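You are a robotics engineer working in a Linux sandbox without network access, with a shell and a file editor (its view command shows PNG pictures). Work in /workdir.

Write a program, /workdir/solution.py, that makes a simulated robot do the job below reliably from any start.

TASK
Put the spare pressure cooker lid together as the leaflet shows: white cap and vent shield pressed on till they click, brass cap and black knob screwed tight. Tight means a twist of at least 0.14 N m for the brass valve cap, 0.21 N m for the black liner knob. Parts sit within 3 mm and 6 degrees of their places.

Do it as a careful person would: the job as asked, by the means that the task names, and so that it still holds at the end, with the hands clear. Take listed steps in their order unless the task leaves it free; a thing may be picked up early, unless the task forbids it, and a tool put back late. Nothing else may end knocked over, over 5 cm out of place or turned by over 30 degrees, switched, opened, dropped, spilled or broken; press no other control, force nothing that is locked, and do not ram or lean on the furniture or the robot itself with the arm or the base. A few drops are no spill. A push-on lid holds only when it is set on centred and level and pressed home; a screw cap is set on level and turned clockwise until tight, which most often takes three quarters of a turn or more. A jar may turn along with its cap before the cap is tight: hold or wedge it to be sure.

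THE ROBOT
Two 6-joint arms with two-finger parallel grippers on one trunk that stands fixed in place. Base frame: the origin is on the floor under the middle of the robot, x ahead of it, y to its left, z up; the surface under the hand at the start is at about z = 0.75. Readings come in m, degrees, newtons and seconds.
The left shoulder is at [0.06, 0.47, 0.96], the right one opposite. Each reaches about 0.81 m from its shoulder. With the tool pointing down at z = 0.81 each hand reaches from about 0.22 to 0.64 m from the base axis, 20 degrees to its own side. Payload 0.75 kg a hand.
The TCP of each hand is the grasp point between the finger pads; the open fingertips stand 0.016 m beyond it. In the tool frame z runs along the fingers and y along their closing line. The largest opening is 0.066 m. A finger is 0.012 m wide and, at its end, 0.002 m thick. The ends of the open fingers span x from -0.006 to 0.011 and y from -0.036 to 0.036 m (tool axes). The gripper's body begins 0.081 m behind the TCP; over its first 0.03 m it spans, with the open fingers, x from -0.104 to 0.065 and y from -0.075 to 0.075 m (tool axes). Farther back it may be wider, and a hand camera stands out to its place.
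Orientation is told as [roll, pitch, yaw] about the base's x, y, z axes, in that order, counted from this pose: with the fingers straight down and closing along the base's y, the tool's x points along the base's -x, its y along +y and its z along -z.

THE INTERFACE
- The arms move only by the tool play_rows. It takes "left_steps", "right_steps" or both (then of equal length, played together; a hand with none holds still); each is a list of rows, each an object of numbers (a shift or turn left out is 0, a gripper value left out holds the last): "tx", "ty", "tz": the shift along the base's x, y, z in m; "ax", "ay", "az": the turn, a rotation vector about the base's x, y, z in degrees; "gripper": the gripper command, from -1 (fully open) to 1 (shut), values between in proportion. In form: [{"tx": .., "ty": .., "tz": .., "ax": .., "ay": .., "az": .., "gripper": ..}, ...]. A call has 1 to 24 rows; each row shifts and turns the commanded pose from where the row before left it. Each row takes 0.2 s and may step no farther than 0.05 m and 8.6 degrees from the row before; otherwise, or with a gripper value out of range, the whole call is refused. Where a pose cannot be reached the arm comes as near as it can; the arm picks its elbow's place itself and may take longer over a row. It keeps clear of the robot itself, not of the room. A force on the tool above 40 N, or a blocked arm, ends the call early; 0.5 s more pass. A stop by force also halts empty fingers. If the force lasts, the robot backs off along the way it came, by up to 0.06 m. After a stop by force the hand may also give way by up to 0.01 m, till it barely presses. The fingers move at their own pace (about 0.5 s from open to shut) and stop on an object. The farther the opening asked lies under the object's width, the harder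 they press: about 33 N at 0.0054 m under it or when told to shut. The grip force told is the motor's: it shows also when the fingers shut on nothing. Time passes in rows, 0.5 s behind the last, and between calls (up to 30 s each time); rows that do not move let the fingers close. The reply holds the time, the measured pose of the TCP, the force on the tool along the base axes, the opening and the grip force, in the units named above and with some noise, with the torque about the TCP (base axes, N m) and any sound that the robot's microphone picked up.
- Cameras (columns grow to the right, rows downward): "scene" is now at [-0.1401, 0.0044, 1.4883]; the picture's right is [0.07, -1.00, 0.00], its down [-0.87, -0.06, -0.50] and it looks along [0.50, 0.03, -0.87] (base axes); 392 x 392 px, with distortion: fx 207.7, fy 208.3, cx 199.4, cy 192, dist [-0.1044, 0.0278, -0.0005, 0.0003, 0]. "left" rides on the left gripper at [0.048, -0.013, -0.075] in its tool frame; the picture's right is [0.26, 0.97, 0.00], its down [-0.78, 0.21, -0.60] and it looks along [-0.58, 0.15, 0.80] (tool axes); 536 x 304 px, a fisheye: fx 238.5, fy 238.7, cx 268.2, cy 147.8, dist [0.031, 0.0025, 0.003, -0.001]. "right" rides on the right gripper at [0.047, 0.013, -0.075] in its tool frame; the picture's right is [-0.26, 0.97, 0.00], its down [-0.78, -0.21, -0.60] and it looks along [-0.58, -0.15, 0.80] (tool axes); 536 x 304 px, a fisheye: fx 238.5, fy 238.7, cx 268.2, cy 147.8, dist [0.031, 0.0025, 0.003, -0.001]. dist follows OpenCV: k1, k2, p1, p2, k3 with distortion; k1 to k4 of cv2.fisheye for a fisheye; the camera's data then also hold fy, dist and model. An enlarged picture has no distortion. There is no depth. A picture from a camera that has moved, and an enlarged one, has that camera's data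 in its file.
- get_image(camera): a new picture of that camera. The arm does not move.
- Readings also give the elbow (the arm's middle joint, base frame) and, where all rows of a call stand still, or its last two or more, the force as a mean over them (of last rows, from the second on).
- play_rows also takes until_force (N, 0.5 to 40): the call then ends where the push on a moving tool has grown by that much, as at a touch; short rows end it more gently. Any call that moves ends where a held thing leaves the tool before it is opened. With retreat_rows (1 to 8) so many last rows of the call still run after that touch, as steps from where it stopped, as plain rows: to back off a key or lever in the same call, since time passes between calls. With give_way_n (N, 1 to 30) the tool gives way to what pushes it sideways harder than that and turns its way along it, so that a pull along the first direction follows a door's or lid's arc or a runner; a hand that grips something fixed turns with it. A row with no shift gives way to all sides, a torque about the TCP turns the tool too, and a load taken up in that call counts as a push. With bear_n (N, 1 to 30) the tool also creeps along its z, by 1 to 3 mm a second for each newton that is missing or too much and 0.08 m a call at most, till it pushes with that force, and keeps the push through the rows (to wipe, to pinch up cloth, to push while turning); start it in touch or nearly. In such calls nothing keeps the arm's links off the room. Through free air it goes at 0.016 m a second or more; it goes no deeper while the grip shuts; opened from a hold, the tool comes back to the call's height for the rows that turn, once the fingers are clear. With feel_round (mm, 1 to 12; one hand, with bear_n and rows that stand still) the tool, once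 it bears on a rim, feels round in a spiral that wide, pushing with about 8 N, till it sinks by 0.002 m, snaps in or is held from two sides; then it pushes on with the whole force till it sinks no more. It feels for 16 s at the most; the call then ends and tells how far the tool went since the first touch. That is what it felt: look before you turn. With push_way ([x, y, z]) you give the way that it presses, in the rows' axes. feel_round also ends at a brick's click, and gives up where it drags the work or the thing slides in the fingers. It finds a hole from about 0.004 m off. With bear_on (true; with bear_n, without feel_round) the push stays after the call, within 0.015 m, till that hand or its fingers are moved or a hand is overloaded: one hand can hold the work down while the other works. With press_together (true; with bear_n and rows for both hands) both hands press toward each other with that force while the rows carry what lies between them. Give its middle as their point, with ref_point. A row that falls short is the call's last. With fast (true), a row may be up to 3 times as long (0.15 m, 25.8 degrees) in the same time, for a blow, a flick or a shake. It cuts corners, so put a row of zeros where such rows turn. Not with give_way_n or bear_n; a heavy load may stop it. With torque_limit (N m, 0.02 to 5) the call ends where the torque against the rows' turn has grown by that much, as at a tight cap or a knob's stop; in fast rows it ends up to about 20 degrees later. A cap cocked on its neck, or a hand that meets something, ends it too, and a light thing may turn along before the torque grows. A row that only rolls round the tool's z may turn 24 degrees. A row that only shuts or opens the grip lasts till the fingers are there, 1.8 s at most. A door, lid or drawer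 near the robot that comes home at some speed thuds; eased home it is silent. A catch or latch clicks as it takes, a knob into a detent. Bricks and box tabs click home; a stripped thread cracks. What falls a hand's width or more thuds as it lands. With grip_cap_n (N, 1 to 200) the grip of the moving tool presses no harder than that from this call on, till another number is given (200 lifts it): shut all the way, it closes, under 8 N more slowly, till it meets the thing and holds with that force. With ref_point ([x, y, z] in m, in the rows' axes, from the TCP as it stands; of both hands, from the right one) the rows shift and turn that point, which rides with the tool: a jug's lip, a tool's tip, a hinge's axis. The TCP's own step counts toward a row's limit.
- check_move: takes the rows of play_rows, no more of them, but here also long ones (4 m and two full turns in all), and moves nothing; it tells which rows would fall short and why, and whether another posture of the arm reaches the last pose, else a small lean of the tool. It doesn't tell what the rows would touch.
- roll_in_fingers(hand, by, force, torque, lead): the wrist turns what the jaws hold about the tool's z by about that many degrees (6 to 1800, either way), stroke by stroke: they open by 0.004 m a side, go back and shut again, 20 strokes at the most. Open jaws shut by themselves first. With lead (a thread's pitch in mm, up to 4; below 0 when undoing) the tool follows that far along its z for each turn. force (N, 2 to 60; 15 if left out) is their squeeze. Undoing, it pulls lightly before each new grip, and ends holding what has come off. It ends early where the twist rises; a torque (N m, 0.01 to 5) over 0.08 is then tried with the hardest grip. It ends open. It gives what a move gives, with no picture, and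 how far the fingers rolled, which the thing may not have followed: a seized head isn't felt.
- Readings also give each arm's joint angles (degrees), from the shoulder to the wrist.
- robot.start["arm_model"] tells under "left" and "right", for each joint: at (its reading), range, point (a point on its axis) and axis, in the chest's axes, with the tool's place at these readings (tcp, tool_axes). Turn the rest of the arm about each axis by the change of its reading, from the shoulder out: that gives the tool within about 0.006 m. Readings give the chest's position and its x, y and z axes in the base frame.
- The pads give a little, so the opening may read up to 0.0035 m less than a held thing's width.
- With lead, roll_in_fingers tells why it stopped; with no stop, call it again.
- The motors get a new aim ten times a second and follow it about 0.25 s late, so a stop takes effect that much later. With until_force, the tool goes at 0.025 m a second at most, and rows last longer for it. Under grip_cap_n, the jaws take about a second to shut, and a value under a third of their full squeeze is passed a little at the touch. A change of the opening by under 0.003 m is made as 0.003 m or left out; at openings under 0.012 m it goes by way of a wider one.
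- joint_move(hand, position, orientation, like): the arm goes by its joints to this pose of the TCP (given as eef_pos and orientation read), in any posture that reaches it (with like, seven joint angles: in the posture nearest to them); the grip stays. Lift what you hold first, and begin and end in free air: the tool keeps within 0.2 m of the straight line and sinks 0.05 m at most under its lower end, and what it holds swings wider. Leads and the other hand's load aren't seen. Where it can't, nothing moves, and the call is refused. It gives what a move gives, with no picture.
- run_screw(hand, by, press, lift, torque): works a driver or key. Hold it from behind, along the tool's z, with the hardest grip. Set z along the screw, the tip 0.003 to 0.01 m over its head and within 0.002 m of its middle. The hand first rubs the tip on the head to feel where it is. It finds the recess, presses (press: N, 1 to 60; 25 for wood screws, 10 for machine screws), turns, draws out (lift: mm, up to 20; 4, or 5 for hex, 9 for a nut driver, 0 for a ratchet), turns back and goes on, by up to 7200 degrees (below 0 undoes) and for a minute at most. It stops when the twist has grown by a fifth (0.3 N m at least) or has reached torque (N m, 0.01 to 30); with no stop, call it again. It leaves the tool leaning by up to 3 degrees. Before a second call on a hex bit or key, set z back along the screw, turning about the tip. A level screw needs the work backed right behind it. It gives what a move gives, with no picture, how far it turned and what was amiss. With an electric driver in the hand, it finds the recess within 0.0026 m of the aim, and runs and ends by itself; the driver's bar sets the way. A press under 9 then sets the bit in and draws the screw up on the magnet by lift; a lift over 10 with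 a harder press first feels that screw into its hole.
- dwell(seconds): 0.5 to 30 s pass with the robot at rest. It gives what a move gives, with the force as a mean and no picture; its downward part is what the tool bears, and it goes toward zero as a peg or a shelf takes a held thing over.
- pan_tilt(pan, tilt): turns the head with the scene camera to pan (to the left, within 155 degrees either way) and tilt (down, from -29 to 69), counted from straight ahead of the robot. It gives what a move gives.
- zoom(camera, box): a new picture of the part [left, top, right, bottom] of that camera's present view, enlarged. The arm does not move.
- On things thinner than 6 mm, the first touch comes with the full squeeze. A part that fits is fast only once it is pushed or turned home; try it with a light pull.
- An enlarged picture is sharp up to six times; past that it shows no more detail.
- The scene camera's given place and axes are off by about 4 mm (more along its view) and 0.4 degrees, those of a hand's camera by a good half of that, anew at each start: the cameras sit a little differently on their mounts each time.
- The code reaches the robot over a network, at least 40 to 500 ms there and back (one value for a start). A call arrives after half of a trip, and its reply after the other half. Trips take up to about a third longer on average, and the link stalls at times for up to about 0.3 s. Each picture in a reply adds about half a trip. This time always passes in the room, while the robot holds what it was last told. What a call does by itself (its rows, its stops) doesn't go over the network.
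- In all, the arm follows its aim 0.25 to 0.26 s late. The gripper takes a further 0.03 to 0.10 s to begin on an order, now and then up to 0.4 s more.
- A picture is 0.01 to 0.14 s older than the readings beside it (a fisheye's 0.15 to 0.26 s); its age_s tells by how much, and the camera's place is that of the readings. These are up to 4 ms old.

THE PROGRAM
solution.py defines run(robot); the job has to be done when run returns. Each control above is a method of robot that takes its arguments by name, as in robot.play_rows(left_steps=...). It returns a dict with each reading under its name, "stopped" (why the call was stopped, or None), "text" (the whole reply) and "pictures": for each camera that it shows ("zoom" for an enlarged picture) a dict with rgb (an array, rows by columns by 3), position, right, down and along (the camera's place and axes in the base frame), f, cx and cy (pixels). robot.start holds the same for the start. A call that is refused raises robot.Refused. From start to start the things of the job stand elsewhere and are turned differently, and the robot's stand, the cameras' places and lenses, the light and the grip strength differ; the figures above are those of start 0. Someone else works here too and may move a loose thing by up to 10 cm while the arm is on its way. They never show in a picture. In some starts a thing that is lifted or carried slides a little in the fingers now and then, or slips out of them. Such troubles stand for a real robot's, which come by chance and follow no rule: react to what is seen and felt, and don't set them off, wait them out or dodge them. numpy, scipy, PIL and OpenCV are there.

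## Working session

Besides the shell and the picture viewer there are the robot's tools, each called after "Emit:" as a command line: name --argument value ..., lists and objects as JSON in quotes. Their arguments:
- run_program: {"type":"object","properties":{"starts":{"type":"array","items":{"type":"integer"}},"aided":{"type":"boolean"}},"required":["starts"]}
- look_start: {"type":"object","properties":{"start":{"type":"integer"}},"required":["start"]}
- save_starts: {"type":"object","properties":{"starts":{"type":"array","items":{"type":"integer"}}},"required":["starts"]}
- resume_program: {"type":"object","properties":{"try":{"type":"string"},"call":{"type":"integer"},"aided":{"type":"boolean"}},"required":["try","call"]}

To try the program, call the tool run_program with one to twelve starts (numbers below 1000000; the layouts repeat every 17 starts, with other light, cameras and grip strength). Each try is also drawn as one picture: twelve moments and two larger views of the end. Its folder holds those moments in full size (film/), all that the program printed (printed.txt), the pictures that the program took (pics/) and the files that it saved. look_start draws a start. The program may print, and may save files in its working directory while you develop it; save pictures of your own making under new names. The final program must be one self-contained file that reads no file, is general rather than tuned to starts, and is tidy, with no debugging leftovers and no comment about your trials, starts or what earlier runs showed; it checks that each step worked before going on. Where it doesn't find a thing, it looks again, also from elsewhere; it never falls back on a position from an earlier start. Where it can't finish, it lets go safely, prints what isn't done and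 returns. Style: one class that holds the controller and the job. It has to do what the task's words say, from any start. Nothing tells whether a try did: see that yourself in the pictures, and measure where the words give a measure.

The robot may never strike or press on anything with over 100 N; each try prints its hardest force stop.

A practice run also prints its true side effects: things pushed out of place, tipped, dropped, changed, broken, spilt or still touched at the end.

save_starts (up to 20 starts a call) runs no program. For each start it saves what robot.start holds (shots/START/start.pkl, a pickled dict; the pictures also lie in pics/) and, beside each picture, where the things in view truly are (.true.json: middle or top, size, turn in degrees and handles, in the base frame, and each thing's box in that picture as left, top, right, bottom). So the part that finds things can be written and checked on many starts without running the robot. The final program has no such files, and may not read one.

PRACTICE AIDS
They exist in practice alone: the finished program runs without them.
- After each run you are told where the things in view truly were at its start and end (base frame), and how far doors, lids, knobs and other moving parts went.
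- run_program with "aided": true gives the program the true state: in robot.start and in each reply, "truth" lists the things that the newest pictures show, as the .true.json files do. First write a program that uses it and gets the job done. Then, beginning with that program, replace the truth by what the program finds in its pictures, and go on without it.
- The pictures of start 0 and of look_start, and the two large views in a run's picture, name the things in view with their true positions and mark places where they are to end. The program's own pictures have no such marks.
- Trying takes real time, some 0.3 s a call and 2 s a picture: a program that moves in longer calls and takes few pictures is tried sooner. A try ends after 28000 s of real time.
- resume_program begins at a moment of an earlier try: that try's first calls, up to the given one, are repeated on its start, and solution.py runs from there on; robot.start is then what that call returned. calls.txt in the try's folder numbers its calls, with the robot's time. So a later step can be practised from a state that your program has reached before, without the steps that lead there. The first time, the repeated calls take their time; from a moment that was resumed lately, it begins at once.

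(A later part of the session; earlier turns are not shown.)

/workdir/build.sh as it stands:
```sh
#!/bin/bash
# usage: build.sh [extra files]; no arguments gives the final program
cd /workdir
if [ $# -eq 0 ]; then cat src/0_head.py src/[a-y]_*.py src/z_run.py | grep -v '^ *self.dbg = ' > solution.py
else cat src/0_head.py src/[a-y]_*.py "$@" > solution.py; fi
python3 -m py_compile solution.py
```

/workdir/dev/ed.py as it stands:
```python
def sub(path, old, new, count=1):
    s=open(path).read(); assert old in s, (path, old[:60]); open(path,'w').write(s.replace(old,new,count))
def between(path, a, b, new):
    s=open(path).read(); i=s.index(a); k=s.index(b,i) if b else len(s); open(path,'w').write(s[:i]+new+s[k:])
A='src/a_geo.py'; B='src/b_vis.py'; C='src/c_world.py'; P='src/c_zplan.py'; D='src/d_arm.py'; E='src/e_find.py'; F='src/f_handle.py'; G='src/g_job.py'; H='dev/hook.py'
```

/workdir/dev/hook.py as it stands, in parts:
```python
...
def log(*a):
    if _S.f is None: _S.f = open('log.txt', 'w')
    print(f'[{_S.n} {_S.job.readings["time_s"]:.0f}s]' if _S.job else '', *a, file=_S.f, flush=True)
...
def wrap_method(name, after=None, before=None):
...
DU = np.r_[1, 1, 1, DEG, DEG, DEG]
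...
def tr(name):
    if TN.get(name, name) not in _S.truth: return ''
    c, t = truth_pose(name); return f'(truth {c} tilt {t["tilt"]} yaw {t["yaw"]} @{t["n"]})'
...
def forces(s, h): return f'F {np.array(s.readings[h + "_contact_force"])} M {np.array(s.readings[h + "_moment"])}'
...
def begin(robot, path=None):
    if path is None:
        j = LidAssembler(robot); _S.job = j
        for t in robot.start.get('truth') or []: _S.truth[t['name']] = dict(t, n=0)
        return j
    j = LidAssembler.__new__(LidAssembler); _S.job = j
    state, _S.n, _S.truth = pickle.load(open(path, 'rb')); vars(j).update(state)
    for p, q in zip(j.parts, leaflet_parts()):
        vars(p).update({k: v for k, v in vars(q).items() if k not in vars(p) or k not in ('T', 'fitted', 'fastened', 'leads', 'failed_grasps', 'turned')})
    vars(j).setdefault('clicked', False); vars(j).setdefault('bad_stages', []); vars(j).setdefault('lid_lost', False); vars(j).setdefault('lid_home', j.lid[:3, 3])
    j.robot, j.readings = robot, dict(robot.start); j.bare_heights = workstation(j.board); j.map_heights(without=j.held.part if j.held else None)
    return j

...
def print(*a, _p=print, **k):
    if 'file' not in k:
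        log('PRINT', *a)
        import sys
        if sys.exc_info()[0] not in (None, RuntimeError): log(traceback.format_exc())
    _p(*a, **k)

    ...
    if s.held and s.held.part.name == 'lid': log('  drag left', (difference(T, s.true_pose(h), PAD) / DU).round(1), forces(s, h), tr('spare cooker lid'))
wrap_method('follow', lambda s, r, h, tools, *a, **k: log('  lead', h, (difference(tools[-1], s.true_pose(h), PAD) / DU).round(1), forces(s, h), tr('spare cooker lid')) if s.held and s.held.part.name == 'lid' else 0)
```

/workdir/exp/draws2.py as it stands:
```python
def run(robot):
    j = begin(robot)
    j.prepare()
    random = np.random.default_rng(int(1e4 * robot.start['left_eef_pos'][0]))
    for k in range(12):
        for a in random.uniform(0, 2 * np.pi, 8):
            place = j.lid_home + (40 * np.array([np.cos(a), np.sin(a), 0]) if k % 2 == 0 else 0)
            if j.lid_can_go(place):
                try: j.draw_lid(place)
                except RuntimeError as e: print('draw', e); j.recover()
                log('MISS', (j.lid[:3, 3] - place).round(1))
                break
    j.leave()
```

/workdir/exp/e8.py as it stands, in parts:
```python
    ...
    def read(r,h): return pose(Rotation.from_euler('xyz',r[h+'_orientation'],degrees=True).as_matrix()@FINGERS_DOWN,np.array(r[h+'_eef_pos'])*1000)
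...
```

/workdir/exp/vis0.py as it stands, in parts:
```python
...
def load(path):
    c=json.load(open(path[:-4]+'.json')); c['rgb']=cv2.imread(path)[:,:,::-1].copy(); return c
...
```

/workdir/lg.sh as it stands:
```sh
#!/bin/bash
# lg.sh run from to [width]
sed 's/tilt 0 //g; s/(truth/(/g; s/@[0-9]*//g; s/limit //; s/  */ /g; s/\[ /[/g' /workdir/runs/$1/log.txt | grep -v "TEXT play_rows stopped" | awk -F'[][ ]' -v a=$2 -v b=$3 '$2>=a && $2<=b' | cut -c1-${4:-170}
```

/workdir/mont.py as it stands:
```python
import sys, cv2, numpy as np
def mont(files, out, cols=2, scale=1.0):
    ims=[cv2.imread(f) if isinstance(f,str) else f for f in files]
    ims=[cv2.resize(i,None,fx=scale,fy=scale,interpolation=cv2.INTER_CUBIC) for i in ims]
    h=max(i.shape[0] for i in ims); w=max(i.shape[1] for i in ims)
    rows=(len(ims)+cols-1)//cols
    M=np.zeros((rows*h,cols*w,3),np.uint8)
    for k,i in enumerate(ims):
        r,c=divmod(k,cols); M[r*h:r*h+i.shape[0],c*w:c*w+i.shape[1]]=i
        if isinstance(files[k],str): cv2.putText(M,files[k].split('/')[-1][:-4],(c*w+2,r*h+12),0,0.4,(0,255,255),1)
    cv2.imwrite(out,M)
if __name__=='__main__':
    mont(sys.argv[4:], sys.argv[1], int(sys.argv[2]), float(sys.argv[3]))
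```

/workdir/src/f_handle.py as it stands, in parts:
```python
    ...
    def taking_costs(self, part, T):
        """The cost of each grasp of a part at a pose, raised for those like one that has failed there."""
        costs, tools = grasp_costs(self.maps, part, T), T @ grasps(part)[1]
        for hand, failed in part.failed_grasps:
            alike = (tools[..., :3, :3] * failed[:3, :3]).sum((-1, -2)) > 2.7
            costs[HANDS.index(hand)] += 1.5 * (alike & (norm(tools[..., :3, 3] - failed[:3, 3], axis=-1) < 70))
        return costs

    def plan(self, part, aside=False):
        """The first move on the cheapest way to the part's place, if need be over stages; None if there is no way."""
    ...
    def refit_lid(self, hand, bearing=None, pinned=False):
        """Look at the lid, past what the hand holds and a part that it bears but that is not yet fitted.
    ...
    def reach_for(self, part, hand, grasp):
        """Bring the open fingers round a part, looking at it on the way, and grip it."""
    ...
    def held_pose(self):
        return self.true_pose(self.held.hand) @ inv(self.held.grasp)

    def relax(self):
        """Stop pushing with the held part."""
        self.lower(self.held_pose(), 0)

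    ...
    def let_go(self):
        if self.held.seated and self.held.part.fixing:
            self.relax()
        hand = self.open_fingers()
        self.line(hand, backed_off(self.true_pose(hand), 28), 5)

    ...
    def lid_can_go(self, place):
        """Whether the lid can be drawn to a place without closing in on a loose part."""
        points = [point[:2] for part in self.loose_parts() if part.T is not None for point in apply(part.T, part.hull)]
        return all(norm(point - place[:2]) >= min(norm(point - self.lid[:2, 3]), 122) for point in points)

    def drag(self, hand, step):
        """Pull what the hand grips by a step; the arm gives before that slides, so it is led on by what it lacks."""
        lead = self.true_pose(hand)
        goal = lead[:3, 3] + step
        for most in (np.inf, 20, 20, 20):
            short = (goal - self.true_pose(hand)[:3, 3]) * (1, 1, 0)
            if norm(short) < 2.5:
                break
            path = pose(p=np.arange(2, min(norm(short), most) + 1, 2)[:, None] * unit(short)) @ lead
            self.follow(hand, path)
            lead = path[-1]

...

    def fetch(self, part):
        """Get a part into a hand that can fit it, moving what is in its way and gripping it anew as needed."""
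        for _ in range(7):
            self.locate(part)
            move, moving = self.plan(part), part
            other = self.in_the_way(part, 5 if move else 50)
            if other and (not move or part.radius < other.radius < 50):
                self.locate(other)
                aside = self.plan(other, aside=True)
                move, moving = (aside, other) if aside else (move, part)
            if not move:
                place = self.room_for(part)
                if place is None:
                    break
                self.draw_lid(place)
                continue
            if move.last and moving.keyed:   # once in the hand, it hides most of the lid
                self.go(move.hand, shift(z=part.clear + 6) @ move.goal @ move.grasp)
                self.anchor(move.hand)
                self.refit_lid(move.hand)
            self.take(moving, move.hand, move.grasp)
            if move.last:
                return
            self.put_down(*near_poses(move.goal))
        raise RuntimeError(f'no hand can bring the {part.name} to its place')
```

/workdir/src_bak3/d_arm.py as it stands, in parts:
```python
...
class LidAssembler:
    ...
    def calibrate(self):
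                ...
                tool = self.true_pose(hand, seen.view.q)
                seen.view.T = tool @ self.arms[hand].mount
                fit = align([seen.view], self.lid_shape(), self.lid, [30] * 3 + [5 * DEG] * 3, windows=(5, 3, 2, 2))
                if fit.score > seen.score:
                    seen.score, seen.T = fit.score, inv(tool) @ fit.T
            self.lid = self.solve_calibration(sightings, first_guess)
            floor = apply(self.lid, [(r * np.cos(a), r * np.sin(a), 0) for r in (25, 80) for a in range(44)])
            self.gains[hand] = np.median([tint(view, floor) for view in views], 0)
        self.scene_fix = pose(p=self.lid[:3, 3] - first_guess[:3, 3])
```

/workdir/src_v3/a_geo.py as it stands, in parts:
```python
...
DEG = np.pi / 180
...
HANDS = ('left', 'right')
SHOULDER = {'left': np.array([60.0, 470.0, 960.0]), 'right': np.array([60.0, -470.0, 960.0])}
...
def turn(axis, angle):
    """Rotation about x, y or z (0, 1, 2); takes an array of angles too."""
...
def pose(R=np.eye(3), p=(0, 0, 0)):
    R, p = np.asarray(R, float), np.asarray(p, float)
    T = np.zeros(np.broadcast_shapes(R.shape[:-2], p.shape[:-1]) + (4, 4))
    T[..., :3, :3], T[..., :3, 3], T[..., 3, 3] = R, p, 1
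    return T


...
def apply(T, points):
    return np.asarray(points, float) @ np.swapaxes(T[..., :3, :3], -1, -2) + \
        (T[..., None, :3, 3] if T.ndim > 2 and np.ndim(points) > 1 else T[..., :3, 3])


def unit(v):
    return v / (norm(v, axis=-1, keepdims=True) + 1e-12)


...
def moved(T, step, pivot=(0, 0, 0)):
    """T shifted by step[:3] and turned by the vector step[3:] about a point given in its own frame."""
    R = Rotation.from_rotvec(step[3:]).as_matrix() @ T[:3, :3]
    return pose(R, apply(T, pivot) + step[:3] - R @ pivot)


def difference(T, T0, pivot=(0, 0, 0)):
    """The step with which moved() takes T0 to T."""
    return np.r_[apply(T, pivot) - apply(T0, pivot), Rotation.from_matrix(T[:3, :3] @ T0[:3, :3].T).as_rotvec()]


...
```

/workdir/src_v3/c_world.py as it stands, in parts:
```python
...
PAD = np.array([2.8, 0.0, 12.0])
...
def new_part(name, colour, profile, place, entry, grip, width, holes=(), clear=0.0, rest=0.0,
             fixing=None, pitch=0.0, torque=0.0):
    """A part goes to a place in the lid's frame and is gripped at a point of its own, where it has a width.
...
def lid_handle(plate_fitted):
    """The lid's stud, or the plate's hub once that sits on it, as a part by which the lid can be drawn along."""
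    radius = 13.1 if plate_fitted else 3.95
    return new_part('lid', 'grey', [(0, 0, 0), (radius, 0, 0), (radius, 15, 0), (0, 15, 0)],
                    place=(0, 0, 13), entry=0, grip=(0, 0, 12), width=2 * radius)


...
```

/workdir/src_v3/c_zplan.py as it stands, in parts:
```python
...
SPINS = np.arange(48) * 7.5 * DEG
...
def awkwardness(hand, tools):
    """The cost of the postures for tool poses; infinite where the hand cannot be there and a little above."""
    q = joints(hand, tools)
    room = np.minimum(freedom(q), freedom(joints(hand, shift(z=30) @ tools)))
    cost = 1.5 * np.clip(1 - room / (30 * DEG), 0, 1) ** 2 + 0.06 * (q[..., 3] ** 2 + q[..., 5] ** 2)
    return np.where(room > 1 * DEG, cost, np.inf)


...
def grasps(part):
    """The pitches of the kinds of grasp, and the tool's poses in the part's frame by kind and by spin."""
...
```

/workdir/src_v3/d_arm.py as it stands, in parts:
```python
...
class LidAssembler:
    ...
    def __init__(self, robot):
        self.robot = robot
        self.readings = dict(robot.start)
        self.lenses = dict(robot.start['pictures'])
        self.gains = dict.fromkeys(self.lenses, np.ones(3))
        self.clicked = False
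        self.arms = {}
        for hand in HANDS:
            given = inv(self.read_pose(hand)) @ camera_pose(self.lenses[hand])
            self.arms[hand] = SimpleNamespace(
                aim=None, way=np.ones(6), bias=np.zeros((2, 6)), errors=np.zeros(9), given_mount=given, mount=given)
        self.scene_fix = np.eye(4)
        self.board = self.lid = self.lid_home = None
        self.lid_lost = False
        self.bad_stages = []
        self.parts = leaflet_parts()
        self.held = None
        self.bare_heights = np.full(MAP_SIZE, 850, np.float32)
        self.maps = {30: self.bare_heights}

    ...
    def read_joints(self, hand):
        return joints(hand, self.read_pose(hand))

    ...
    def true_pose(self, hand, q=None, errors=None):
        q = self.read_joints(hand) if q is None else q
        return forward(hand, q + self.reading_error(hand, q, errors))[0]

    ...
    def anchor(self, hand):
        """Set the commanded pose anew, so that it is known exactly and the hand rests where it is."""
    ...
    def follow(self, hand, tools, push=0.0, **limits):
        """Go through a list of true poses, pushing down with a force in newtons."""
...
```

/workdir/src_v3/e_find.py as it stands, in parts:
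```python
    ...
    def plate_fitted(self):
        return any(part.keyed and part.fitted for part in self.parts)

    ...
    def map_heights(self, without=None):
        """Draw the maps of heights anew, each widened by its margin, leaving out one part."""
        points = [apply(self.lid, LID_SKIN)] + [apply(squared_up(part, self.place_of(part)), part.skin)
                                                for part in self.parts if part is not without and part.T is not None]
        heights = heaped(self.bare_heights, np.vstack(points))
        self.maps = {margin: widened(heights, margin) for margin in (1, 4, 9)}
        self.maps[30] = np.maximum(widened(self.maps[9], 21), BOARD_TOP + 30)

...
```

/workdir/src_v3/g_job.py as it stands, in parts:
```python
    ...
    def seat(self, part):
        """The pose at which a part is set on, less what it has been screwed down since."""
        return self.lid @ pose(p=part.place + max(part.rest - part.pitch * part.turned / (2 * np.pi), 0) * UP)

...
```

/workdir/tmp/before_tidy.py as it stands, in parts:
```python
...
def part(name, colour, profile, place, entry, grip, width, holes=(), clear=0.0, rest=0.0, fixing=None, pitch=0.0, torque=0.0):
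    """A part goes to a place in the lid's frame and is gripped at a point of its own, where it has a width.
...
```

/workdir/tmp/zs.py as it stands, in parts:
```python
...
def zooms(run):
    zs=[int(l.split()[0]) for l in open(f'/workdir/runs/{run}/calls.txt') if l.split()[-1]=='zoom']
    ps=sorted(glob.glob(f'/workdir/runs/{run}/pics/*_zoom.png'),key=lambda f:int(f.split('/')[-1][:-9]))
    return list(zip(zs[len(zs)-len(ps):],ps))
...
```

```bash
cd /workdir; ./lg.sh 058_start2014 256 281 210 | grep -v "TEXT"; python3 - <<'E'
import sys,json,glob,numpy as np
sys.path.append('/workdir/tmp'); from zs import zooms
Z=zooms('058_start2014')
for n,p in Z:
    if n in (263,265,288,290):
        j=json.load(open(p.replace('.png','.json'))); print(n,p,np.round(j['position'],3),np.round(j['along'],2))
E
python3 mont.py tmp/m.jpg 4 0.8 runs/058_start2014/v0265_lid.jpg runs/058_start2014/v0290_lid.jpg runs/058_start2014/film/10* runs/058_start2014/film/11*
```

```text
[256 478s] lidfit 0.77 [-0.98 -0.79 -0.48 -0.24 0.09 -0.54]
[256 478s] DRAWN [538.4 -70.1 796. ] [545.9 -78.8 795.7] lean 0.3 az -15 yaw -4.5 ( [546. -78. 797.] yaw -95.0 )
[256 478s] MISS [7.5 -8.7 -0.3] ( [546. -78. 797.] yaw -95.0 )
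[256 478s] DRAW [545.9 -78.8 795.7] lean 0.3 az -15 yaw -4.5 -> [518. -38. 796.]
[257 479s] fingers 23.9 -> 23.9 F 0.1
[263 494s] lidfit 0.62 [1.06 -0.05 1.86 -0.25 -0.23 -0.08]
[265 496s] lidfit 0.60 [-0.12 0.03 -1.29 0.02 -0.07 -0.02]
[266 498s] settle 1x 0.5 [0.1 0.1 0.7 -0.1 -0.1 0.2] 
[267 500s] settle 0x 0.7 [0.6 0. 0.7 -0.1 -0.1 -0.1] 
[268 501s] fingers 0.0 -> 7.2 F 33.4
[269 503s] STOPPED play_rows stopped in row 6 (left hand): the force on the tool passed its at 40 N (the readings are from after the stop); the commanded pose is now the measured one
[270 503s] PRINT draw the left arm was stopped: stopped in row 6 (left hand): the force on the tool passed its at 40 N (the readings are from after the stop); the commanded pose is now the measured one
[270 503s] RECOVER
[272 505s] fingers 23.9 -> 24.1 F 0.2
[272 505s] released
[281 523s] lidfit 0.70 [-0.5 -0.16 -0.33 0.17 0.26 0.04]
[281 523s] MISS [29.6 -40.7 -0.2] ( [548. -78. 797.] yaw -95.0 )
[281 523s] DRAW [547.6 -78.7 795.8] lean 0.3 az -24 yaw -4.5 -> [538.4 -70.1 796. ]
263 /workdir/runs/058_start2014/pics/302_zoom.png [ 0.448 -0.028  0.887] [ 0.89 -0.42 -0.17]
265 /workdir/runs/058_start2014/pics/304_zoom.png [ 0.458 -0.03   0.867] [ 0.89 -0.42 -0.16]
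288 /workdir/runs/058_start2014/pics/328_zoom.png [ 0.467 -0.003  0.885] [ 0.75 -0.64 -0.16]
290 /workdir/runs/058_start2014/pics/330_zoom.png [ 0.472 -0.008  0.866] [ 0.75 -0.64 -0.16]
```

View /workdir/tmp/m.jpg

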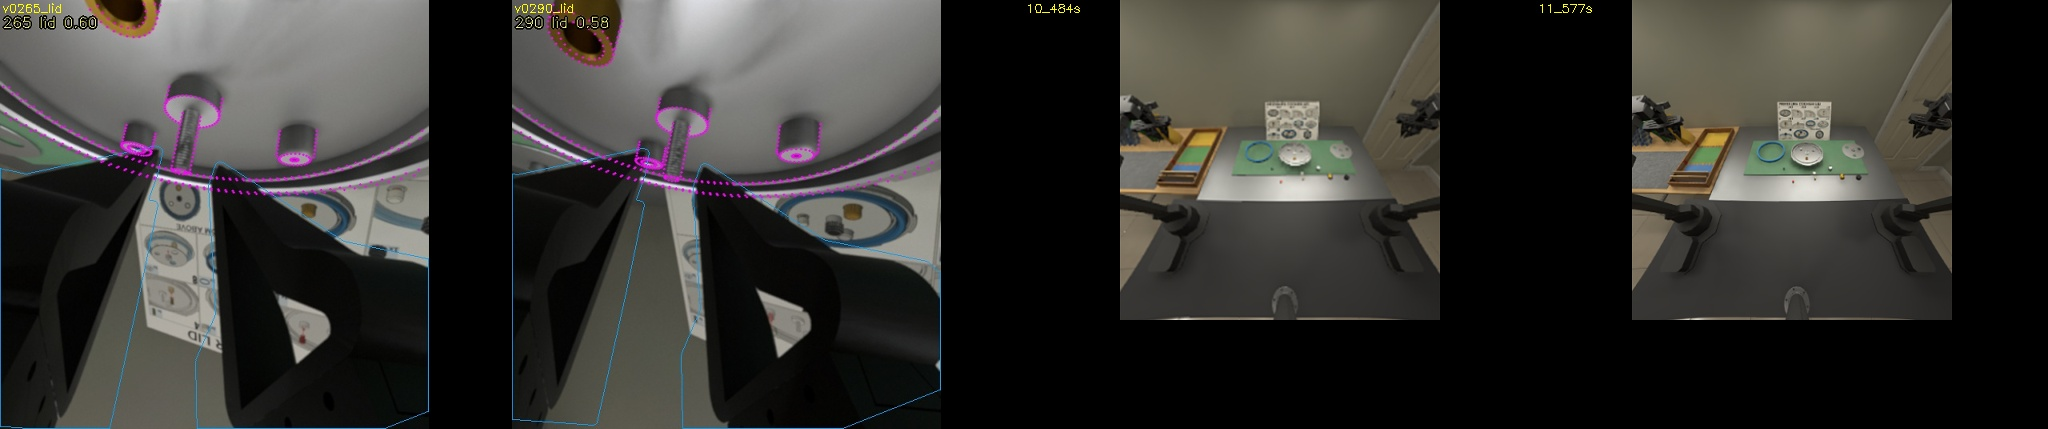

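```bash
cd /workdir; grep -n "lid_home\|lid_handle\|plate_fitted" src/*.py; grep -n "^def moved" -A8 src/a_geo.py; grep -n "^def difference" -A8 src/a_geo.py; grep -n "^def new_part" -A22 src/c_world.py
```

```text
src/c_world.py:128:def lid_handle(plate_fitted):
src/c_world.py:130:    radius = 13.1 if plate_fitted else 3.95
src/d_arm.py:59:        self.board = self.lid = self.lid_home = None
src/d_arm.py:355:        self.scene_fix, self.lid_home = pose(p=self.lid[:3, 3] - first_guess[:3, 3]), self.lid[:3, 3]
src/e_find.py:7:    def plate_fitted(self):
src/e_find.py:14:            return PLATE_TOP if self.plate_fitted() else LID_FLOOR
src/f_handle.py:298:        handle, step = lid_handle(self.plate_fitted()), (place - self.lid[:3, 3]) * (1, 1, 0)
src/f_handle.py:324:        rings = [self.lid_home + radius * turn(2, SPINS[::3])[:, :, 0] for radius in (36, 43)]
src/g_job.py:101:        strayed = (self.lid[:3, 3] - self.lid_home) * (1, 1, 0)
src/g_job.py:212:                elif norm(self.lid[:3, 3] - self.lid_home) > 28 and self.lid_can_go(self.lid_home):
src/g_job.py:213:                    self.draw_lid(self.lid_home)
48:def moved(T, step, pivot=(0, 0, 0)):
49-    """T shifted by step[:3] and turned by the vector step[3:] about a point given in its own frame."""
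50-    R = Rotation.from_rotvec(step[3:]).as_matrix() @ T[:3, :3]
51-    return pose(R, apply(T, pivot) + step[:3] - R @ pivot)
52-
53-
54-def difference(T, T0, pivot=(0, 0, 0)):
55-    """The step with which moved() takes T0 to T."""
56-    return np.r_[apply(T, pivot) - apply(T0, pivot), Rotation.from_matrix(T[:3, :3] @ T0[:3, :3].T).as_rotvec()]
54:def difference(T, T0, pivot=(0, 0, 0)):
55-    """The step with which moved() takes T0 to T."""
56-    return np.r_[apply(T, pivot) - apply(T0, pivot), Rotation.from_matrix(T[:3, :3] @ T0[:3, :3].T).as_rotvec()]
57-
58-
59-def swing(a, b):
60-    """The shortest rotation from direction a to direction b."""
61-    axis = np.cross(a, b)
62-    return Rotation.from_rotvec(unit(axis) * np.arctan2(norm(axis), np.dot(a, b))).as_matrix()
77:def new_part(name, colour, profile, place, entry, grip, width, holes=(), clear=0.0, rest=0.0,
78-             fixing=None, pitch=0.0, torque=0.0):
79-    """A part goes to a place in the lid's frame and is gripped at a point of its own, where it has a width.
80-
81-    Over its place, it is clear of everything at the height clear, enters its seat at entry, and is set down at rest.
82-    """
83-    shape = [body(profile)] + [body([(r, 0, 0), (r + 0.3, 0, 0), (r + 0.3, 3, 0), (r, 3, RIM)], at) for r, at in holes]
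84-    return new_thing(name, colour, shape, holes, place=np.array(place, float), clear=max(clear, entry), entry=entry,
85-                     rest=rest, grip=np.array(grip, float), width=width, keyed=bool(holes), large=profile[1][0] > 50,
86-                     fixing=fixing, pitch=pitch, torque=torque, turned=0.0, fastened=False, fitted=False,
87-                     leads=[], failed_grasps=[], used_stages=[])
88-
89-
90-def leaflet_parts():
91-    """The parts in the order in which the leaflet fits them."""
92-    return [
93-        new_part('red float', 'red',
94-                 [(0, 0, 0), (4, 0, WALL | BROW), (4, 10.2, 0), (6.2, 10.2, WALL | BROW), (6.2, 22.4, BROW),
95-                  (5.1, 24, RIM), (0, 24, 0)],
96-                 place=FLOAT_SEAT + 3.3 * UP, entry=10.7, grip=(0, 0, 18.5), width=12.4),
97-        new_part('white cap', 'grey',
98-                 [(7.6, 0, RIM), (10.25, 0, RIM | WALL), (10.25, 13, RIM), (8, 15, RIM), (0, 15, 0), (0, 11, 0),
99-                  (6.5, 11, 0), (6.5, 1, RIM)],
```

```bash
cd /workdir; python3 - <<'E'
import sys; sys.path.append('dev')
from ed import *
between(C,"def lid_handle(plate_fitted):","    return new_part('lid'",'''def lid_handle(radius):
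    """The lid's stud, or the plate's hub that later sits on it, as a part by which the lid can be drawn along."""
''')
sub(D,"        self.board = self.lid = self.lid_home = None\n","        self.board = self.lid = self.lid_home = self.lid_home_axes = None\n")
sub(D,"        self.bad_stages = []\n","        self.bad_stages, self.lid_places = [], []\n        self.stud, self.hub = lid_handle(3.95), lid_handle(13.1)\n")
sub(D,"        self.scene_fix, self.lid_home = pose(p=self.lid[:3, 3] - first_guess[:3, 3]), self.lid[:3, 3]",
"        self.scene_fix = pose(p=self.lid[:3, 3] - first_guess[:3, 3])\n        self.lid_home, self.lid_home_axes = self.lid[:3, 3], self.lid[:3, :3]")
between(F,"    def drag(self, hand, step):","    def fetch(self, part):",'''    def lid_step(self, place):
        """The level step that brings the lid to a place; while its stud is bare, it is also turned as it first was."""
        return difference(pose(self.lid_home_axes, place), self.lid) * (1, 1, 0, 0, 0, not self.plate_fitted())

    def draw_lid(self, place):
        """Draw the lid over the board. An arm is soft to the side, so by the stud it bears most of the lid's weight."""
        handle, lift, soft = (self.hub, 0, 5) if self.plate_fitted() else (self.stud, 6.5, 1)
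        handle.T, step = self.seat(handle), self.lid_step(place)
        shares = np.r_[0, np.linspace(0, 1, int(max(norm(step[:2]) / 2, abs(step[5]) / DEG)) + 2)]
        moves = np.array([moved(handle.T, share * step) for share in shares]) @ inv(handle.T)
        self.map_heights()
        pitch, holds = grasps(handle)
        costs = self.taking_costs(handle, handle.T) + ((pitch[:, None] - 25 * DEG) / (30 * DEG)) ** 2
        for side, hand in enumerate(HANDS):
            sideways = np.cross(unit(place - SHOULDER[hand]), unit(step[:3]))[2]
            costs[side] += awkwardness(hand, moves[-1] @ handle.T @ holds) + soft * sideways ** 2
        if np.isinf(costs.min()):
            raise RuntimeError('no hand can draw the lid along')
        side, kind, spin = np.unravel_index(costs.argmin(), costs.shape)
        hand = HANDS[side]
        self.reach_for(handle, hand, holds[kind, spin])
        self.held.seated = self.lid_lost = True
        start = self.held_pose()
        self.follow(hand, moves @ self.true_pose(hand), -lift)
        self.relax()
        self.lid = moved(self.lid, difference(self.held_pose(), start) * (1, 1, 0, 0, 0, 1))
        self.let_go()
        self.anchor(hand)
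        self.refit_lid(hand)
        self.map_heights()
        handle.failed_grasps.pop()

    def straighten_lid(self):
        """Draw the lid back if the work has shifted or turned it far."""
        step = self.lid_step(self.lid_home)
        if (norm(step[:2]) > 28 or abs(step[5]) > 14 * DEG) and self.lid_can_go(self.lid_home):
            self.draw_lid(self.lid_home)

    def room_for(self, part):
        """A place for the lid, near its own and far from a part, at which the part can be fetched; or else None."""
        def rank(place):
            return sum(norm(place - used) < 4 for used in self.lid_places), -norm(place - apply(part.T, part.middle))

        places = [self.lid_home + radius * way for radius in (32, 41) for way in turn(2, SPINS[::3])[:, :, 0]]
        lid, goals = self.lid, [(place, moved(self.lid, self.lid_step(place)))
                                for place in sorted(places, key=rank) if self.lid_can_go(place)]
        try:
            for place, self.lid in goals:
                if self.plan(part):
                    self.lid_places.append(place)
                    return place
        finally:
            self.lid = lid

''')
sub(G,"""                elif norm(self.lid[:3, 3] - self.lid_home) > 28 and self.lid_can_go(self.lid_home):
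                    self.draw_lid(self.lid_home)
""","""                else:
                    self.straighten_lid()
""")
s=open(H).read()
i=s.index("wrap_method('follow'"); s=s[:i]+"""def _follow(s, r, h, tools, *a, **k):
    if s.held and s.held.part.name == 'lid': log('  dragged', h, (s.read_joints(h) / DEG).round(), (difference(tools[-1], s.true_pose(h), PAD) / DU).round(1), forces(s, h), tr('spare cooker lid'))
wrap_method('follow', _follow)
"""
s=s.replace("vars(j).setdefault('lid_home', j.lid[:3, 3])","vars(j).setdefault('lid_home', j.lid[:3, 3]); vars(j).setdefault('lid_home_axes', j.lid[:3, :3]); vars(j).setdefault('lid_places', []); j.stud, j.hub = lid_handle(3.95), lid_handle(13.1)")
open(H,'w').write(s)
E
sed -i 's/(40 \* np.array/(41 * np.array/; s/log(.MISS., (j.lid\[:3, 3\] - place).round(1))/log("MISS", (j.lid_step(place) \/ DU).round(1), tr("spare cooker lid"))/' exp/draws2.py; cat exp/draws2.py; ./build.sh; python3 tmp/lint.py; ./build.sh dev/hook.py exp/draws2.py
```

```text
def run(robot):
    j = begin(robot)
    j.prepare()
    random = np.random.default_rng(int(1e4 * robot.start['left_eef_pos'][0]))
    for k in range(12):
        for a in random.uniform(0, 2 * np.pi, 8):
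            place = j.lid_home + (41 * np.array([np.cos(a), np.sin(a), 0]) if k % 2 == 0 else 0)
            if j.lid_can_go(place):
                try: j.draw_lid(place)
                except RuntimeError as e: print('draw', e); j.recover()
                log("MISS", (j.lid_step(place) / DU).round(1), tr("spare cooker lid"))
                break
    j.leave()
unused method __init__
unused run
attrs never read []
2053 lines; longest [120, 120, 120, 120, 120] over 120: 0
['        """Let each hand look at the lid from several postures, to learn how its readings differ from the truth."""']
```

Emit:
run_program --starts '[2011,2012,2013,2014]' --aided true

```text
start 2011: the program ran to its end; ended at 556 s after 290 calls; force stops 0; side effects: none; picture: runs/059_start2011/film.png
truly, at the start (base frame, m): red float middle [0.405, -0.042, 0.774], turned -33.0 degrees; safety valve plunger middle [0.365, -0.082, 0.763], turned -84.0 degrees; blue sealing ring middle [0.588, 0.21, 0.772], turned -90.0 degrees; aluminum liner plate middle [0.619, -0.306, 0.771], turned -74.0 degrees; white float cap middle [0.413, 0.113, 0.769], turned -38.0 degrees; brass valve cap middle [0.426, -0.312, 0.776], turned -112.0 degrees; vent shield middle [0.394, -0.185, 0.774], turned 161.0 degrees; black liner knob middle [0.335, -0.202, 0.76], turned 153.0 degrees; spare cooker lid middle [0.538, -0.07, 0.797], turned -90.0 degrees; green prep board middle [0.563, -0.07, 0.762], turned -90.0 degrees
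truly, at the end (base frame, m): safety valve plunger middle [0.365, -0.082, 0.763], turned -84.0 degrees; blue sealing ring middle [0.588, 0.21, 0.772], turned -90.0 degrees; aluminum liner plate middle [0.619, -0.306, 0.771], turned -74.0 degrees; white float cap middle [0.413, 0.113, 0.769], turned -38.0 degrees; brass valve cap middle [0.426, -0.312, 0.776], turned -112.0 degrees; vent shield middle [0.394, -0.185, 0.774], turned 161.0 degrees; black liner knob middle [0.335, -0.202, 0.76], turned 153.0 degrees; tray divider middle [0.373, 0.691, 0.788], turned -90.0 degrees; tray divider middle [0.338, 0.691, 0.788], turned -90.0 degrees; linen tray middle [0.583, 0.691, 0.775], turned -90.0 degrees

start 2012: the program ran to its end; ended at 521 s after 292 calls; force stops 0; side effects: none; picture: runs/059_start2012/film.png
truly, at the start (base frame, m): red float middle [0.402, 0.234, 0.774], turned 127.0 degrees; safety valve plunger middle [0.5, -0.309, 0.775], turned 164.0 degrees; blue sealing ring middle [0.587, 0.192, 0.772], turned 91.0 degrees; aluminum liner plate middle [0.601, -0.456, 0.771], turned 33.0 degrees; white float cap middle [0.394, -0.069, 0.769], turned -85.0 degrees; brass valve cap middle [0.345, -0.295, 0.764], turned 18.0 degrees; vent shield middle [0.338, -0.092, 0.762], turned 48.0 degrees; black liner knob middle [0.496, -0.213, 0.772], turned 171.0 degrees; spare cooker lid middle [0.538, -0.07, 0.797], turned -90.0 degrees; green prep board middle [0.563, -0.07, 0.762], turned -90.0 degrees
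truly, at the end (base frame, m): red float middle [0.402, 0.234, 0.774], turned 127.0 degrees; safety valve plunger middle [0.5, -0.309, 0.775], turned 164.0 degrees; blue sealing ring middle [0.587, 0.192, 0.772], turned 91.0 degrees; aluminum liner plate middle [0.601, -0.456, 0.771], turned 33.0 degrees; white float cap middle [0.394, -0.069, 0.769], turned -85.0 degrees; brass valve cap middle [0.345, -0.295, 0.764], turned 18.0 degrees; vent shield middle [0.338, -0.092, 0.762], turned 48.0 degrees; black liner knob middle [0.496, -0.213, 0.772], turned 171.0 degrees; tray divider middle [0.373, 0.691, 0.788], turned -90.0 degrees; tray divider middle [0.338, 0.691, 0.788], turned -90.0 degrees; linen tray middle [0.583, 0.691, 0.775], turned -90.0 degrees

start 2013: the program ran to its end; ended at 473 s after 285 calls; force stops 0; side effects: none; picture: runs/059_start2013/film.png
truly, at the start (base frame, m): red float middle [0.479, 0.032, 0.774], turned -16.0 degrees; safety valve plunger middle [0.515, -0.011, 0.775], turned 35.0 degrees; blue sealing ring middle [0.611, 0.181, 0.772], turned 12.0 degrees; aluminum liner plate middle [0.628, -0.392, 0.771], turned -90.0 degrees; white float cap middle [0.345, -0.117, 0.76], turned -115.0 degrees; brass valve cap middle [0.4, -0.506, 0.776], turned 86.0 degrees; vent shield middle [0.353, -0.229, 0.762], turned -165.0 degrees; black liner knob middle [0.406, -0.366, 0.772], turned 168.0 degrees; spare cooker lid middle [0.538, -0.17, 0.797], turned -90.0 degrees; green prep board middle [0.563, -0.17, 0.762], turned -90.0 degrees
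truly, at the end (base frame, m): red float middle [0.479, 0.032, 0.774], turned -16.0 degrees; safety valve plunger middle [0.515, -0.011, 0.775], turned 35.0 degrees; blue sealing ring middle [0.611, 0.181, 0.772], turned 12.0 degrees; aluminum liner plate middle [0.628, -0.392, 0.771], turned -90.0 degrees; white float cap middle [0.345, -0.117, 0.76], turned -115.0 degrees; brass valve cap middle [0.4, -0.506, 0.776], turned 86.0 degrees; vent shield middle [0.353, -0.229, 0.762], turned -165.0 degrees; black liner knob middle [0.406, -0.366, 0.772], turned 168.0 degrees; tray divider middle [0.373, 0.591, 0.788], turned -90.0 degrees; tray divider middle [0.338, 0.591, 0.788], turned -90.0 degrees; linen tray middle [0.583, 0.591, 0.775], turned -90.0 degrees

start 2014: the program ran to its end; ended at 527 s after 287 calls; force stops 0; side effects: none; picture: runs/059_start2014/film.png
truly, at the start (base frame, m): red float middle [0.337, 0.018, 0.762], turned -12.0 degrees; safety valve plunger middle [0.359, -0.123, 0.763], turned 50.0 degrees; blue sealing ring middle [0.598, 0.185, 0.772], turned 165.0 degrees; aluminum liner plate middle [0.61, -0.441, 0.771], turned 142.0 degrees; white float cap middle [0.396, -0.119, 0.769], turned -134.0 degrees; brass valve cap middle [0.371, -0.3, 0.763], turned 86.0 degrees; vent shield middle [0.43, -0.23, 0.774], turned -128.0 degrees; black liner knob middle [0.367, -0.411, 0.76], turned 7.0 degrees; spare cooker lid middle [0.538, -0.07, 0.797], turned -90.0 degrees; green prep board middle [0.563, -0.07, 0.762], turned -90.0 degrees
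truly, at the end (base frame, m): red float middle [0.337, 0.018, 0.762], turned -12.0 degrees; safety valve plunger middle [0.359, -0.123, 0.763], turned 50.0 degrees; blue sealing ring middle [0.598, 0.185, 0.772], turned 165.0 degrees; aluminum liner plate middle [0.61, -0.441, 0.771], turned 142.0 degrees; white float cap middle [0.396, -0.119, 0.769], turned -134.0 degrees; brass valve cap middle [0.371, -0.3, 0.763], turned 86.0 degrees; vent shield middle [0.43, -0.23, 0.774], turned -128.0 degrees; black liner knob middle [0.367, -0.411, 0.76], turned 7.0 degrees; tray divider middle [0.373, 0.691, 0.788], turned -90.0 degrees; tray divider middle [0.338, 0.691, 0.788], turned -90.0 degrees; linen tray middle [0.583, 0.691, 0.775], turned -90.0 degrees
```

```bash
cd /workdir; for s in 2011 2012 2013 2014; do echo == $s; ./lg.sh 059_start$s 0 999 270 | grep "dragged\|MISS\|PRINT" | sed 's/^\[[^]]*\] //; s/ M \[.*//' | paste - - ; done
```

```text
== 2011
dragged right [38. 41. 73. 3. 43. -9.] [-0.5 -4.9 -0.7 -0.5 0.4 -0.3] F [15.6 13.5 -11.7]	MISS [0.8 -4.3 -0. -0. 0. 0.4] ( [522. -105. 797.] yaw -90.0 )
dragged right [40. 48. 61. -2. 49. 5.] [-1. 2.1 0.3 0.1 0.2 0.3] F [-13. -11.3 -3.4]	MISS [-1. 2.5 0. -0. 0. 0.5] ( [539. -73. 797.] yaw -90.0 )
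dragged right [34. 43. 72. 16. 41. -36.] [2. -8.1 -0.6 -0.9 0.1 -0.1] F [17.7 14. -12.6]	MISS [2. -7.3 -0. -0. 0. -0.2] ( [543. -104. 797.] yaw -90.0 )
dragged right [38. 46. 66. 9. 42. -19.] [-2.1 0.9 -0.3 -0.3 0.4 -0.1] F [-12.6 -10.3 -4.7]	MISS [-2.4 1.6 -0. -0. 0. -1.1] ( [541. -72. 797.] yaw -89.0 )
dragged right [38. 51. 55. -0. 46. 0.] [3. -3.6 0.1 -0.3 0.3 -0.7] F [-14.5 -10. -0.6]	MISS [2.4 -3.5 -0. -0. 0. 0.4] ( [577. -70. 797.] yaw -90.0 )
dragged right [40. 46. 67. -3. 40. 5.] [-11.2 7.3 -0.3 -0.3 0.7 1. ] F [21.3 14.5 -11.1]	MISS [-10.6 7.4 -0. -0. 0. 1.7] ( [548. -78. 797.] yaw -96.0 )
dragged right [48. 53. 58. -42. 44. 67.] [-4.3 1.6 -1.1 1.3 1.2 -0.9] F [-9.4 -9.9 -2.4]	MISS [-4.2 1.9 -0. -0. 0. 2.6] ( [577. -53. 797.] yaw -92.0 )
dragged right [31. 44. 76. 47. 36. -74.] [-2.9 -1.6 -0.3 -1.1 -0.4 1.2] F [20. 11.7 -14.5]	MISS [-0.9 -2.2 -0. -0. -0. 0.6] ( [540. -69. 797.] yaw -91.0 )
dragged right [34. 43. 71. 12. 40. -25.] [-2.3 -2.3 -0.9 -0.5 0.1 0.3] F [15.7 11.7 -12.8]	MISS [-1.9 -0.4 -0. -0. 0. -4.9] ( [553. -110. 797.] yaw -85.0 )
dragged right [39. 45. 68. 4. 40. -8.] [-5.4 4.8 0. -0.3 0.3 0.2] F [-10.2 -11. -2.8]	MISS [-5.6 5. -0. -0. 0. -0.8] ( [544. -76. 797.] yaw -89.0 )
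dragged right [34. 51. 62. 41. 40. -65.] [0.7 -3.4 -0.4 -1.4 -0.3 0.6] F [-13. -8.1 -3.4]	MISS [1.3 -3.9 -0. -0. -0. 1.9] ( [556. -31. 797.] yaw -92.0 )
dragged right [32. 44. 75. 46. 36. -74.] [1.6 -9. -0.5 -1.1 -0.5 0.3] F [18.4 12.7 -14.3]	MISS [1.9 -8.6 -0. -0. -0. -0.7] ( [537. -63. 797.] yaw -89.0 )
== 2012
dragged right [46. 51. 62. -37. 40. 61.] [-1.7 -0.5 -0.7 1.1 1.3 -1.3] F [-10.5 -12. -2. ]	MISS [-2.9 -0.8 -0. -0. 0. -3.5] ( [578. -53. 797.] yaw -87.0 )
dragged right [47. 43. 76. -44. 35. 71.] [-6.1 2.7 -0.9 0.4 1.2 -0.5] F [15.9 15. -13.8]	MISS [-5.4 3.5 -0. -0. -0. 7.1] ( [543. -72. 797.] yaw -97.0 )
dragged right [45. 49. 64. -34. 35. 54.] [-5.6 3.4 -1.1 0.8 1.3 -0.3] F [-9.5 -10.9 -1.9]	MISS [-6. 3.3 -0. -0. 0. -4.2] ( [574. -46. 797.] yaw -86.0 )
dragged right [47. 44. 76. -44. 36. 71.] [-5.9 -0. -0.5 0.7 1. -1. ] F [15.5 14.8 -14.9]	MISS [-4.5 0.7 -0. -0. -0. 1.5] ( [542. -71. 797.] yaw -92.0 )
dragged right [44. 48. 67. -38. 38. 62.] [-2.1 -0.1 -0.5 1.1 0.9 -0.9] F [-9.5 -10.3 -2.4]	MISS [-2.9 -0.2 -0. -0. 0. -1.8] ( [581. -76. 797.] yaw -88.0 )
dragged right [39. 46. 66. 1. 41. 2.] [-8.6 4.9 -0.5 -0.5 0.8 0.5] F [20.7 14.7 -12.2]	MISS [-6.2 3. -0. -0. -0. 0.3] ( [544. -74. 797.] yaw -90.0 )
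dragged right [39. 48. 63. 19. 40. -30.] [-5.8 2.1 0.1 -0.7 0. 0.9] F [-13.1 -11. -2. ]	MISS [-5.5 2.9 -0. -0. -0. 3.9] ( [534. -33. 797.] yaw -94.0 )
dragged right [36. 45. 69. 22. 38. -37.] [5.8 -13.1 -0.6 -0.9 -0. -0.7] F [17.4 15.1 -12.4]	MISS [6.5 -13.3 -0. -0. -0. -4.6] ( [532. -57. 797.] yaw -86.0 )
dragged right [33. 50. 64. 42. 37. -60.] [4.1 -7. -1.7 -1.5 -0.6 0.4] F [-11.3 -6.5 -2.8]	MISS [5.9 -8.2 -0. -0. -0. 7.6] ( [563. -34. 797.] yaw -98.0 )
dragged right [31. 45. 74. 49. 39. -75.] [2.2 -8.3 -1. -1.4 -0.2 -0. ] F [16.1 10.2 -14.9]	MISS [1.7 -6.9 -0. -0. -0. -5.9] ( [537. -64. 797.] yaw -84.0 )
dragged right [33. 50. 64. 41. 37. -60.] [0.7 -4.1 -1.1 -1.4 -0.2 0.5] F [-12.5 -8.3 -0.9]	MISS [2. -4.9 -0. -0. -0. 6.5] ( [567. -38. 797.] yaw -97.0 )
dragged right [30. 44. 74. 49. 39. -76.] [1.6 -6.9 -0.6 -1.2 -0.2 0.3] F [16.6 11. -13.5]	MISS [1.9 -6. -0. -0. -0. -3.7] ( [537. -65. 797.] yaw -87.0 )
== 2013
dragged right [37. 40. 77. -19. 48. 47.] [-24.2 30.5 -0.2 1. 0.9 2.4] F [6.3 -5.5 0.8]	MISS [-25.3 30.3 -0. 0. 0. 2.4] ( [535. -169. 797.] yaw -92.0 )
dragged right [36. 39. 77. -16. 47. 41.] [-2.8 0.9 -3.6 0.5 0.6 -0.5] F [7.7 6.2 -11.8]	MISS [-0.1 2.8 -0. 0. 0. 0.1] ( [537. -173. 797.] yaw -90.0 )
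dragged right [37. 33. 89. -21. 44. 53.] [-4.3 2.6 -2.4 0.3 0.7 -0. ] F [10.9 7.9 -10.7]	MISS [-2.8 3.8 -0. 0. 0. 0.2] ( [505. -197. 797.] yaw -90.0 )
dragged right [37. 40. 75. -19. 50. 50.] [-3. 2.2 -0.8 0.6 0.4 -0.4] F [-10.2 -8.2 -2.5]	MISS [-3. 3.1 -0. 0. 0. -4.1] ( [540. -173. 797.] yaw -86.0 )
dragged right [29. 44. 69. 6. 49. -17.] [3. -5.7 -0.1 -0.1 0.3 -0.8] F [-12.7 -6.5 -2.4]	MISS [4.4 -6.6 -0. 0. 0. -2.3] ( [573. -175. 797.] yaw -87.0 )
dragged right [33. 38. 80. -3. 43. 8.] [-2.3 0. -3.5 -0.1 0.5 -0.5] F [12.6 8.5 -10.6]	MISS [0.2 2.4 -0. 0. 0. -0.1] ( [537. -173. 797.] yaw -90.0 )
dragged right [38. 34. 86. -23. 47. 62.] [-3.9 -1.2 -2.9 0.6 1. -0.8] F [10.9 8.4 -10.5]	MISS [-3.8 0.1 -0. 0. 0. -1.1] ( [510. -198. 797.] yaw -89.0 )
dragged right [36. 40. 76. -19. 49. 50.] [-4.6 8. -0.9 0.9 0.8 -0.6] F [-10.4 -9.6 -1.3]	MISS [-3.8 8.7 -0. 0. 0. -14.9] ( [540. -179. 797.] yaw -75.0 )
dragged right [39. 36. 84. -33. 51. 83.] [-4.7 2.1 -3.5 1.1 0.8 -1.1] F [9.7 7.5 -11.1]	MISS [-2.6 4.9 -0. 0. 0. -0.1] ( [517. -209. 797.] yaw -90.0 )
dragged right [37. 40. 76. -19. 50. 50.] [-1.9 1.9 -0.7 0.7 0.6 -0.6] F [-8.9 -6.5 -3.8]	MISS [-1.5 2. -0. 0. 0. -4. ] ( [538. -172. 797.] yaw -86.0 )
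dragged right [35. 34. 87. -19. 44. 49.] [-2.6 0. -4.9 0.4 0.7 -0.9] F [10.8 7.8 -10.8]	MISS [0.3 1.5 -0. 0. 0. -1.1] ( [519. -209. 797.] yaw -89.0 )
dragged right [37. 41. 74. -21. 52. 59.] [-4.9 6.7 -0.8 0.7 0.9 -0.5] F [-9.6 -8.4 -2.8]	MISS [-4.3 7. -0. 0. 0. -7.7] ( [541. -177. 797.] yaw -82.0 )
== 2014
dragged right [41. 47. 64. 4. 45. -6.] [-7.4 6.3 -0.3 -0.1 0.2 0.6] F [-8.6 -10.8 -2.8]	MISS [-7.8 5.9 -0. -0. -0. 0.2] ( [520. -44. 797.] yaw -90.0 )
dragged right [38. 46. 65. 7. 44. -12.] [-0.5 -4.2 -0.1 -0.7 0.2 -0.3] F [17.4 13.2 -7. ]	MISS [0.5 -1.4 0. -0. -0. -0. ] ( [538. -69. 797.] yaw -90.0 )
dragged right [39. 51. 58. -11. 43. 22.] [-2.1 -0. -0.3 0.2 0.8 -0.4] F [-13.4 -10.5 -3.7]	MISS [-3. 0.5 0. -0. 0. -2.7] ( [582. -75. 797.] yaw -82.0 )
dragged right [40. 44. 71. -9. 35. 18.] [-9.8 5.6 -0.7 -0.4 0.9 0.5] F [20.3 13.3 -7.2]	MISS [-9.3 5.9 0. -0. 0. -7.5] ( [547. -76. 797.] yaw -83.0 )
dragged right [29. 50. 64. 43. 40. -66.] [2.6 -6.6 -0.1 -1.5 -0.6 0.2] F [-12. -5.8 -3.4]	MISS [3.2 -6.7 0. -0. -0. -0.2] ( [576. -64. 797.] yaw -94.0 )
dragged right [42. 46. 68. -18. 41. 35.] [-10.6 6.5 -1.2 0. 0.9 0.9] F [17.4 13.8 -11.8]	MISS [-10.8 6. 0. -0. 0. 8.5] ( [549. -77. 797.] yaw -98.0 )
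dragged right [45. 49. 64. -32. 36. 50.] [-3.1 2.8 -0.1 0.5 0.7 -0.3] F [-10.9 -11.7 -3.7]	MISS [-3.2 2.8 0. -0. -0. -1.6] ( [570. -44. 797.] yaw -88.0 )
dragged right [46. 44. 75. -42. 37. 67.] [-7. 2.1 -0.3 0.5 0.9 -0.6] F [16.6 16.8 -13.8]	MISS [-7.1 2.4 -0. -0. 0. 5.4] ( [545. -73. 797.] yaw -96.0 )
dragged right [36. 45. 68. 4. 42. -5.] [3.4 -9.8 -0.4 -0.5 0.4 -0.6] F [18.7 15.1 -12.3]	MISS [1.5 -4.8 0. -0. -0. 2.5] ( [556. -101. 797.] yaw -93.0 )
dragged right [38. 46. 65. 1. 44. 0.] [-8.3 5.3 -0.2 -0.2 0.3 0.7] F [-11. -10.5 -1.3]	MISS [-8.5 5. 0. -0. -0. 1.9] ( [547. -75. 797.] yaw -92.0 )
dragged right [39. 46. 68. 20. 39. -35.] [-0.8 -1.6 -1. -1. 0.1 0.3] F [-5.2 -4.1 -2.5]	MISS [-0.5 -1.2 0. -0. -0. 0.2] ( [517. -33. 797.] yaw -90.0 )
dragged right [35. 46. 68. 22. 40. -39.] [1.3 -7.5 -0.6 -1. -0.2 0.3] F [17.1 13. -13.2]	MISS [2.1 -7.3 0. -0. -0. -1.2] ( [536. -63. 797.] yaw -89.0 )
```

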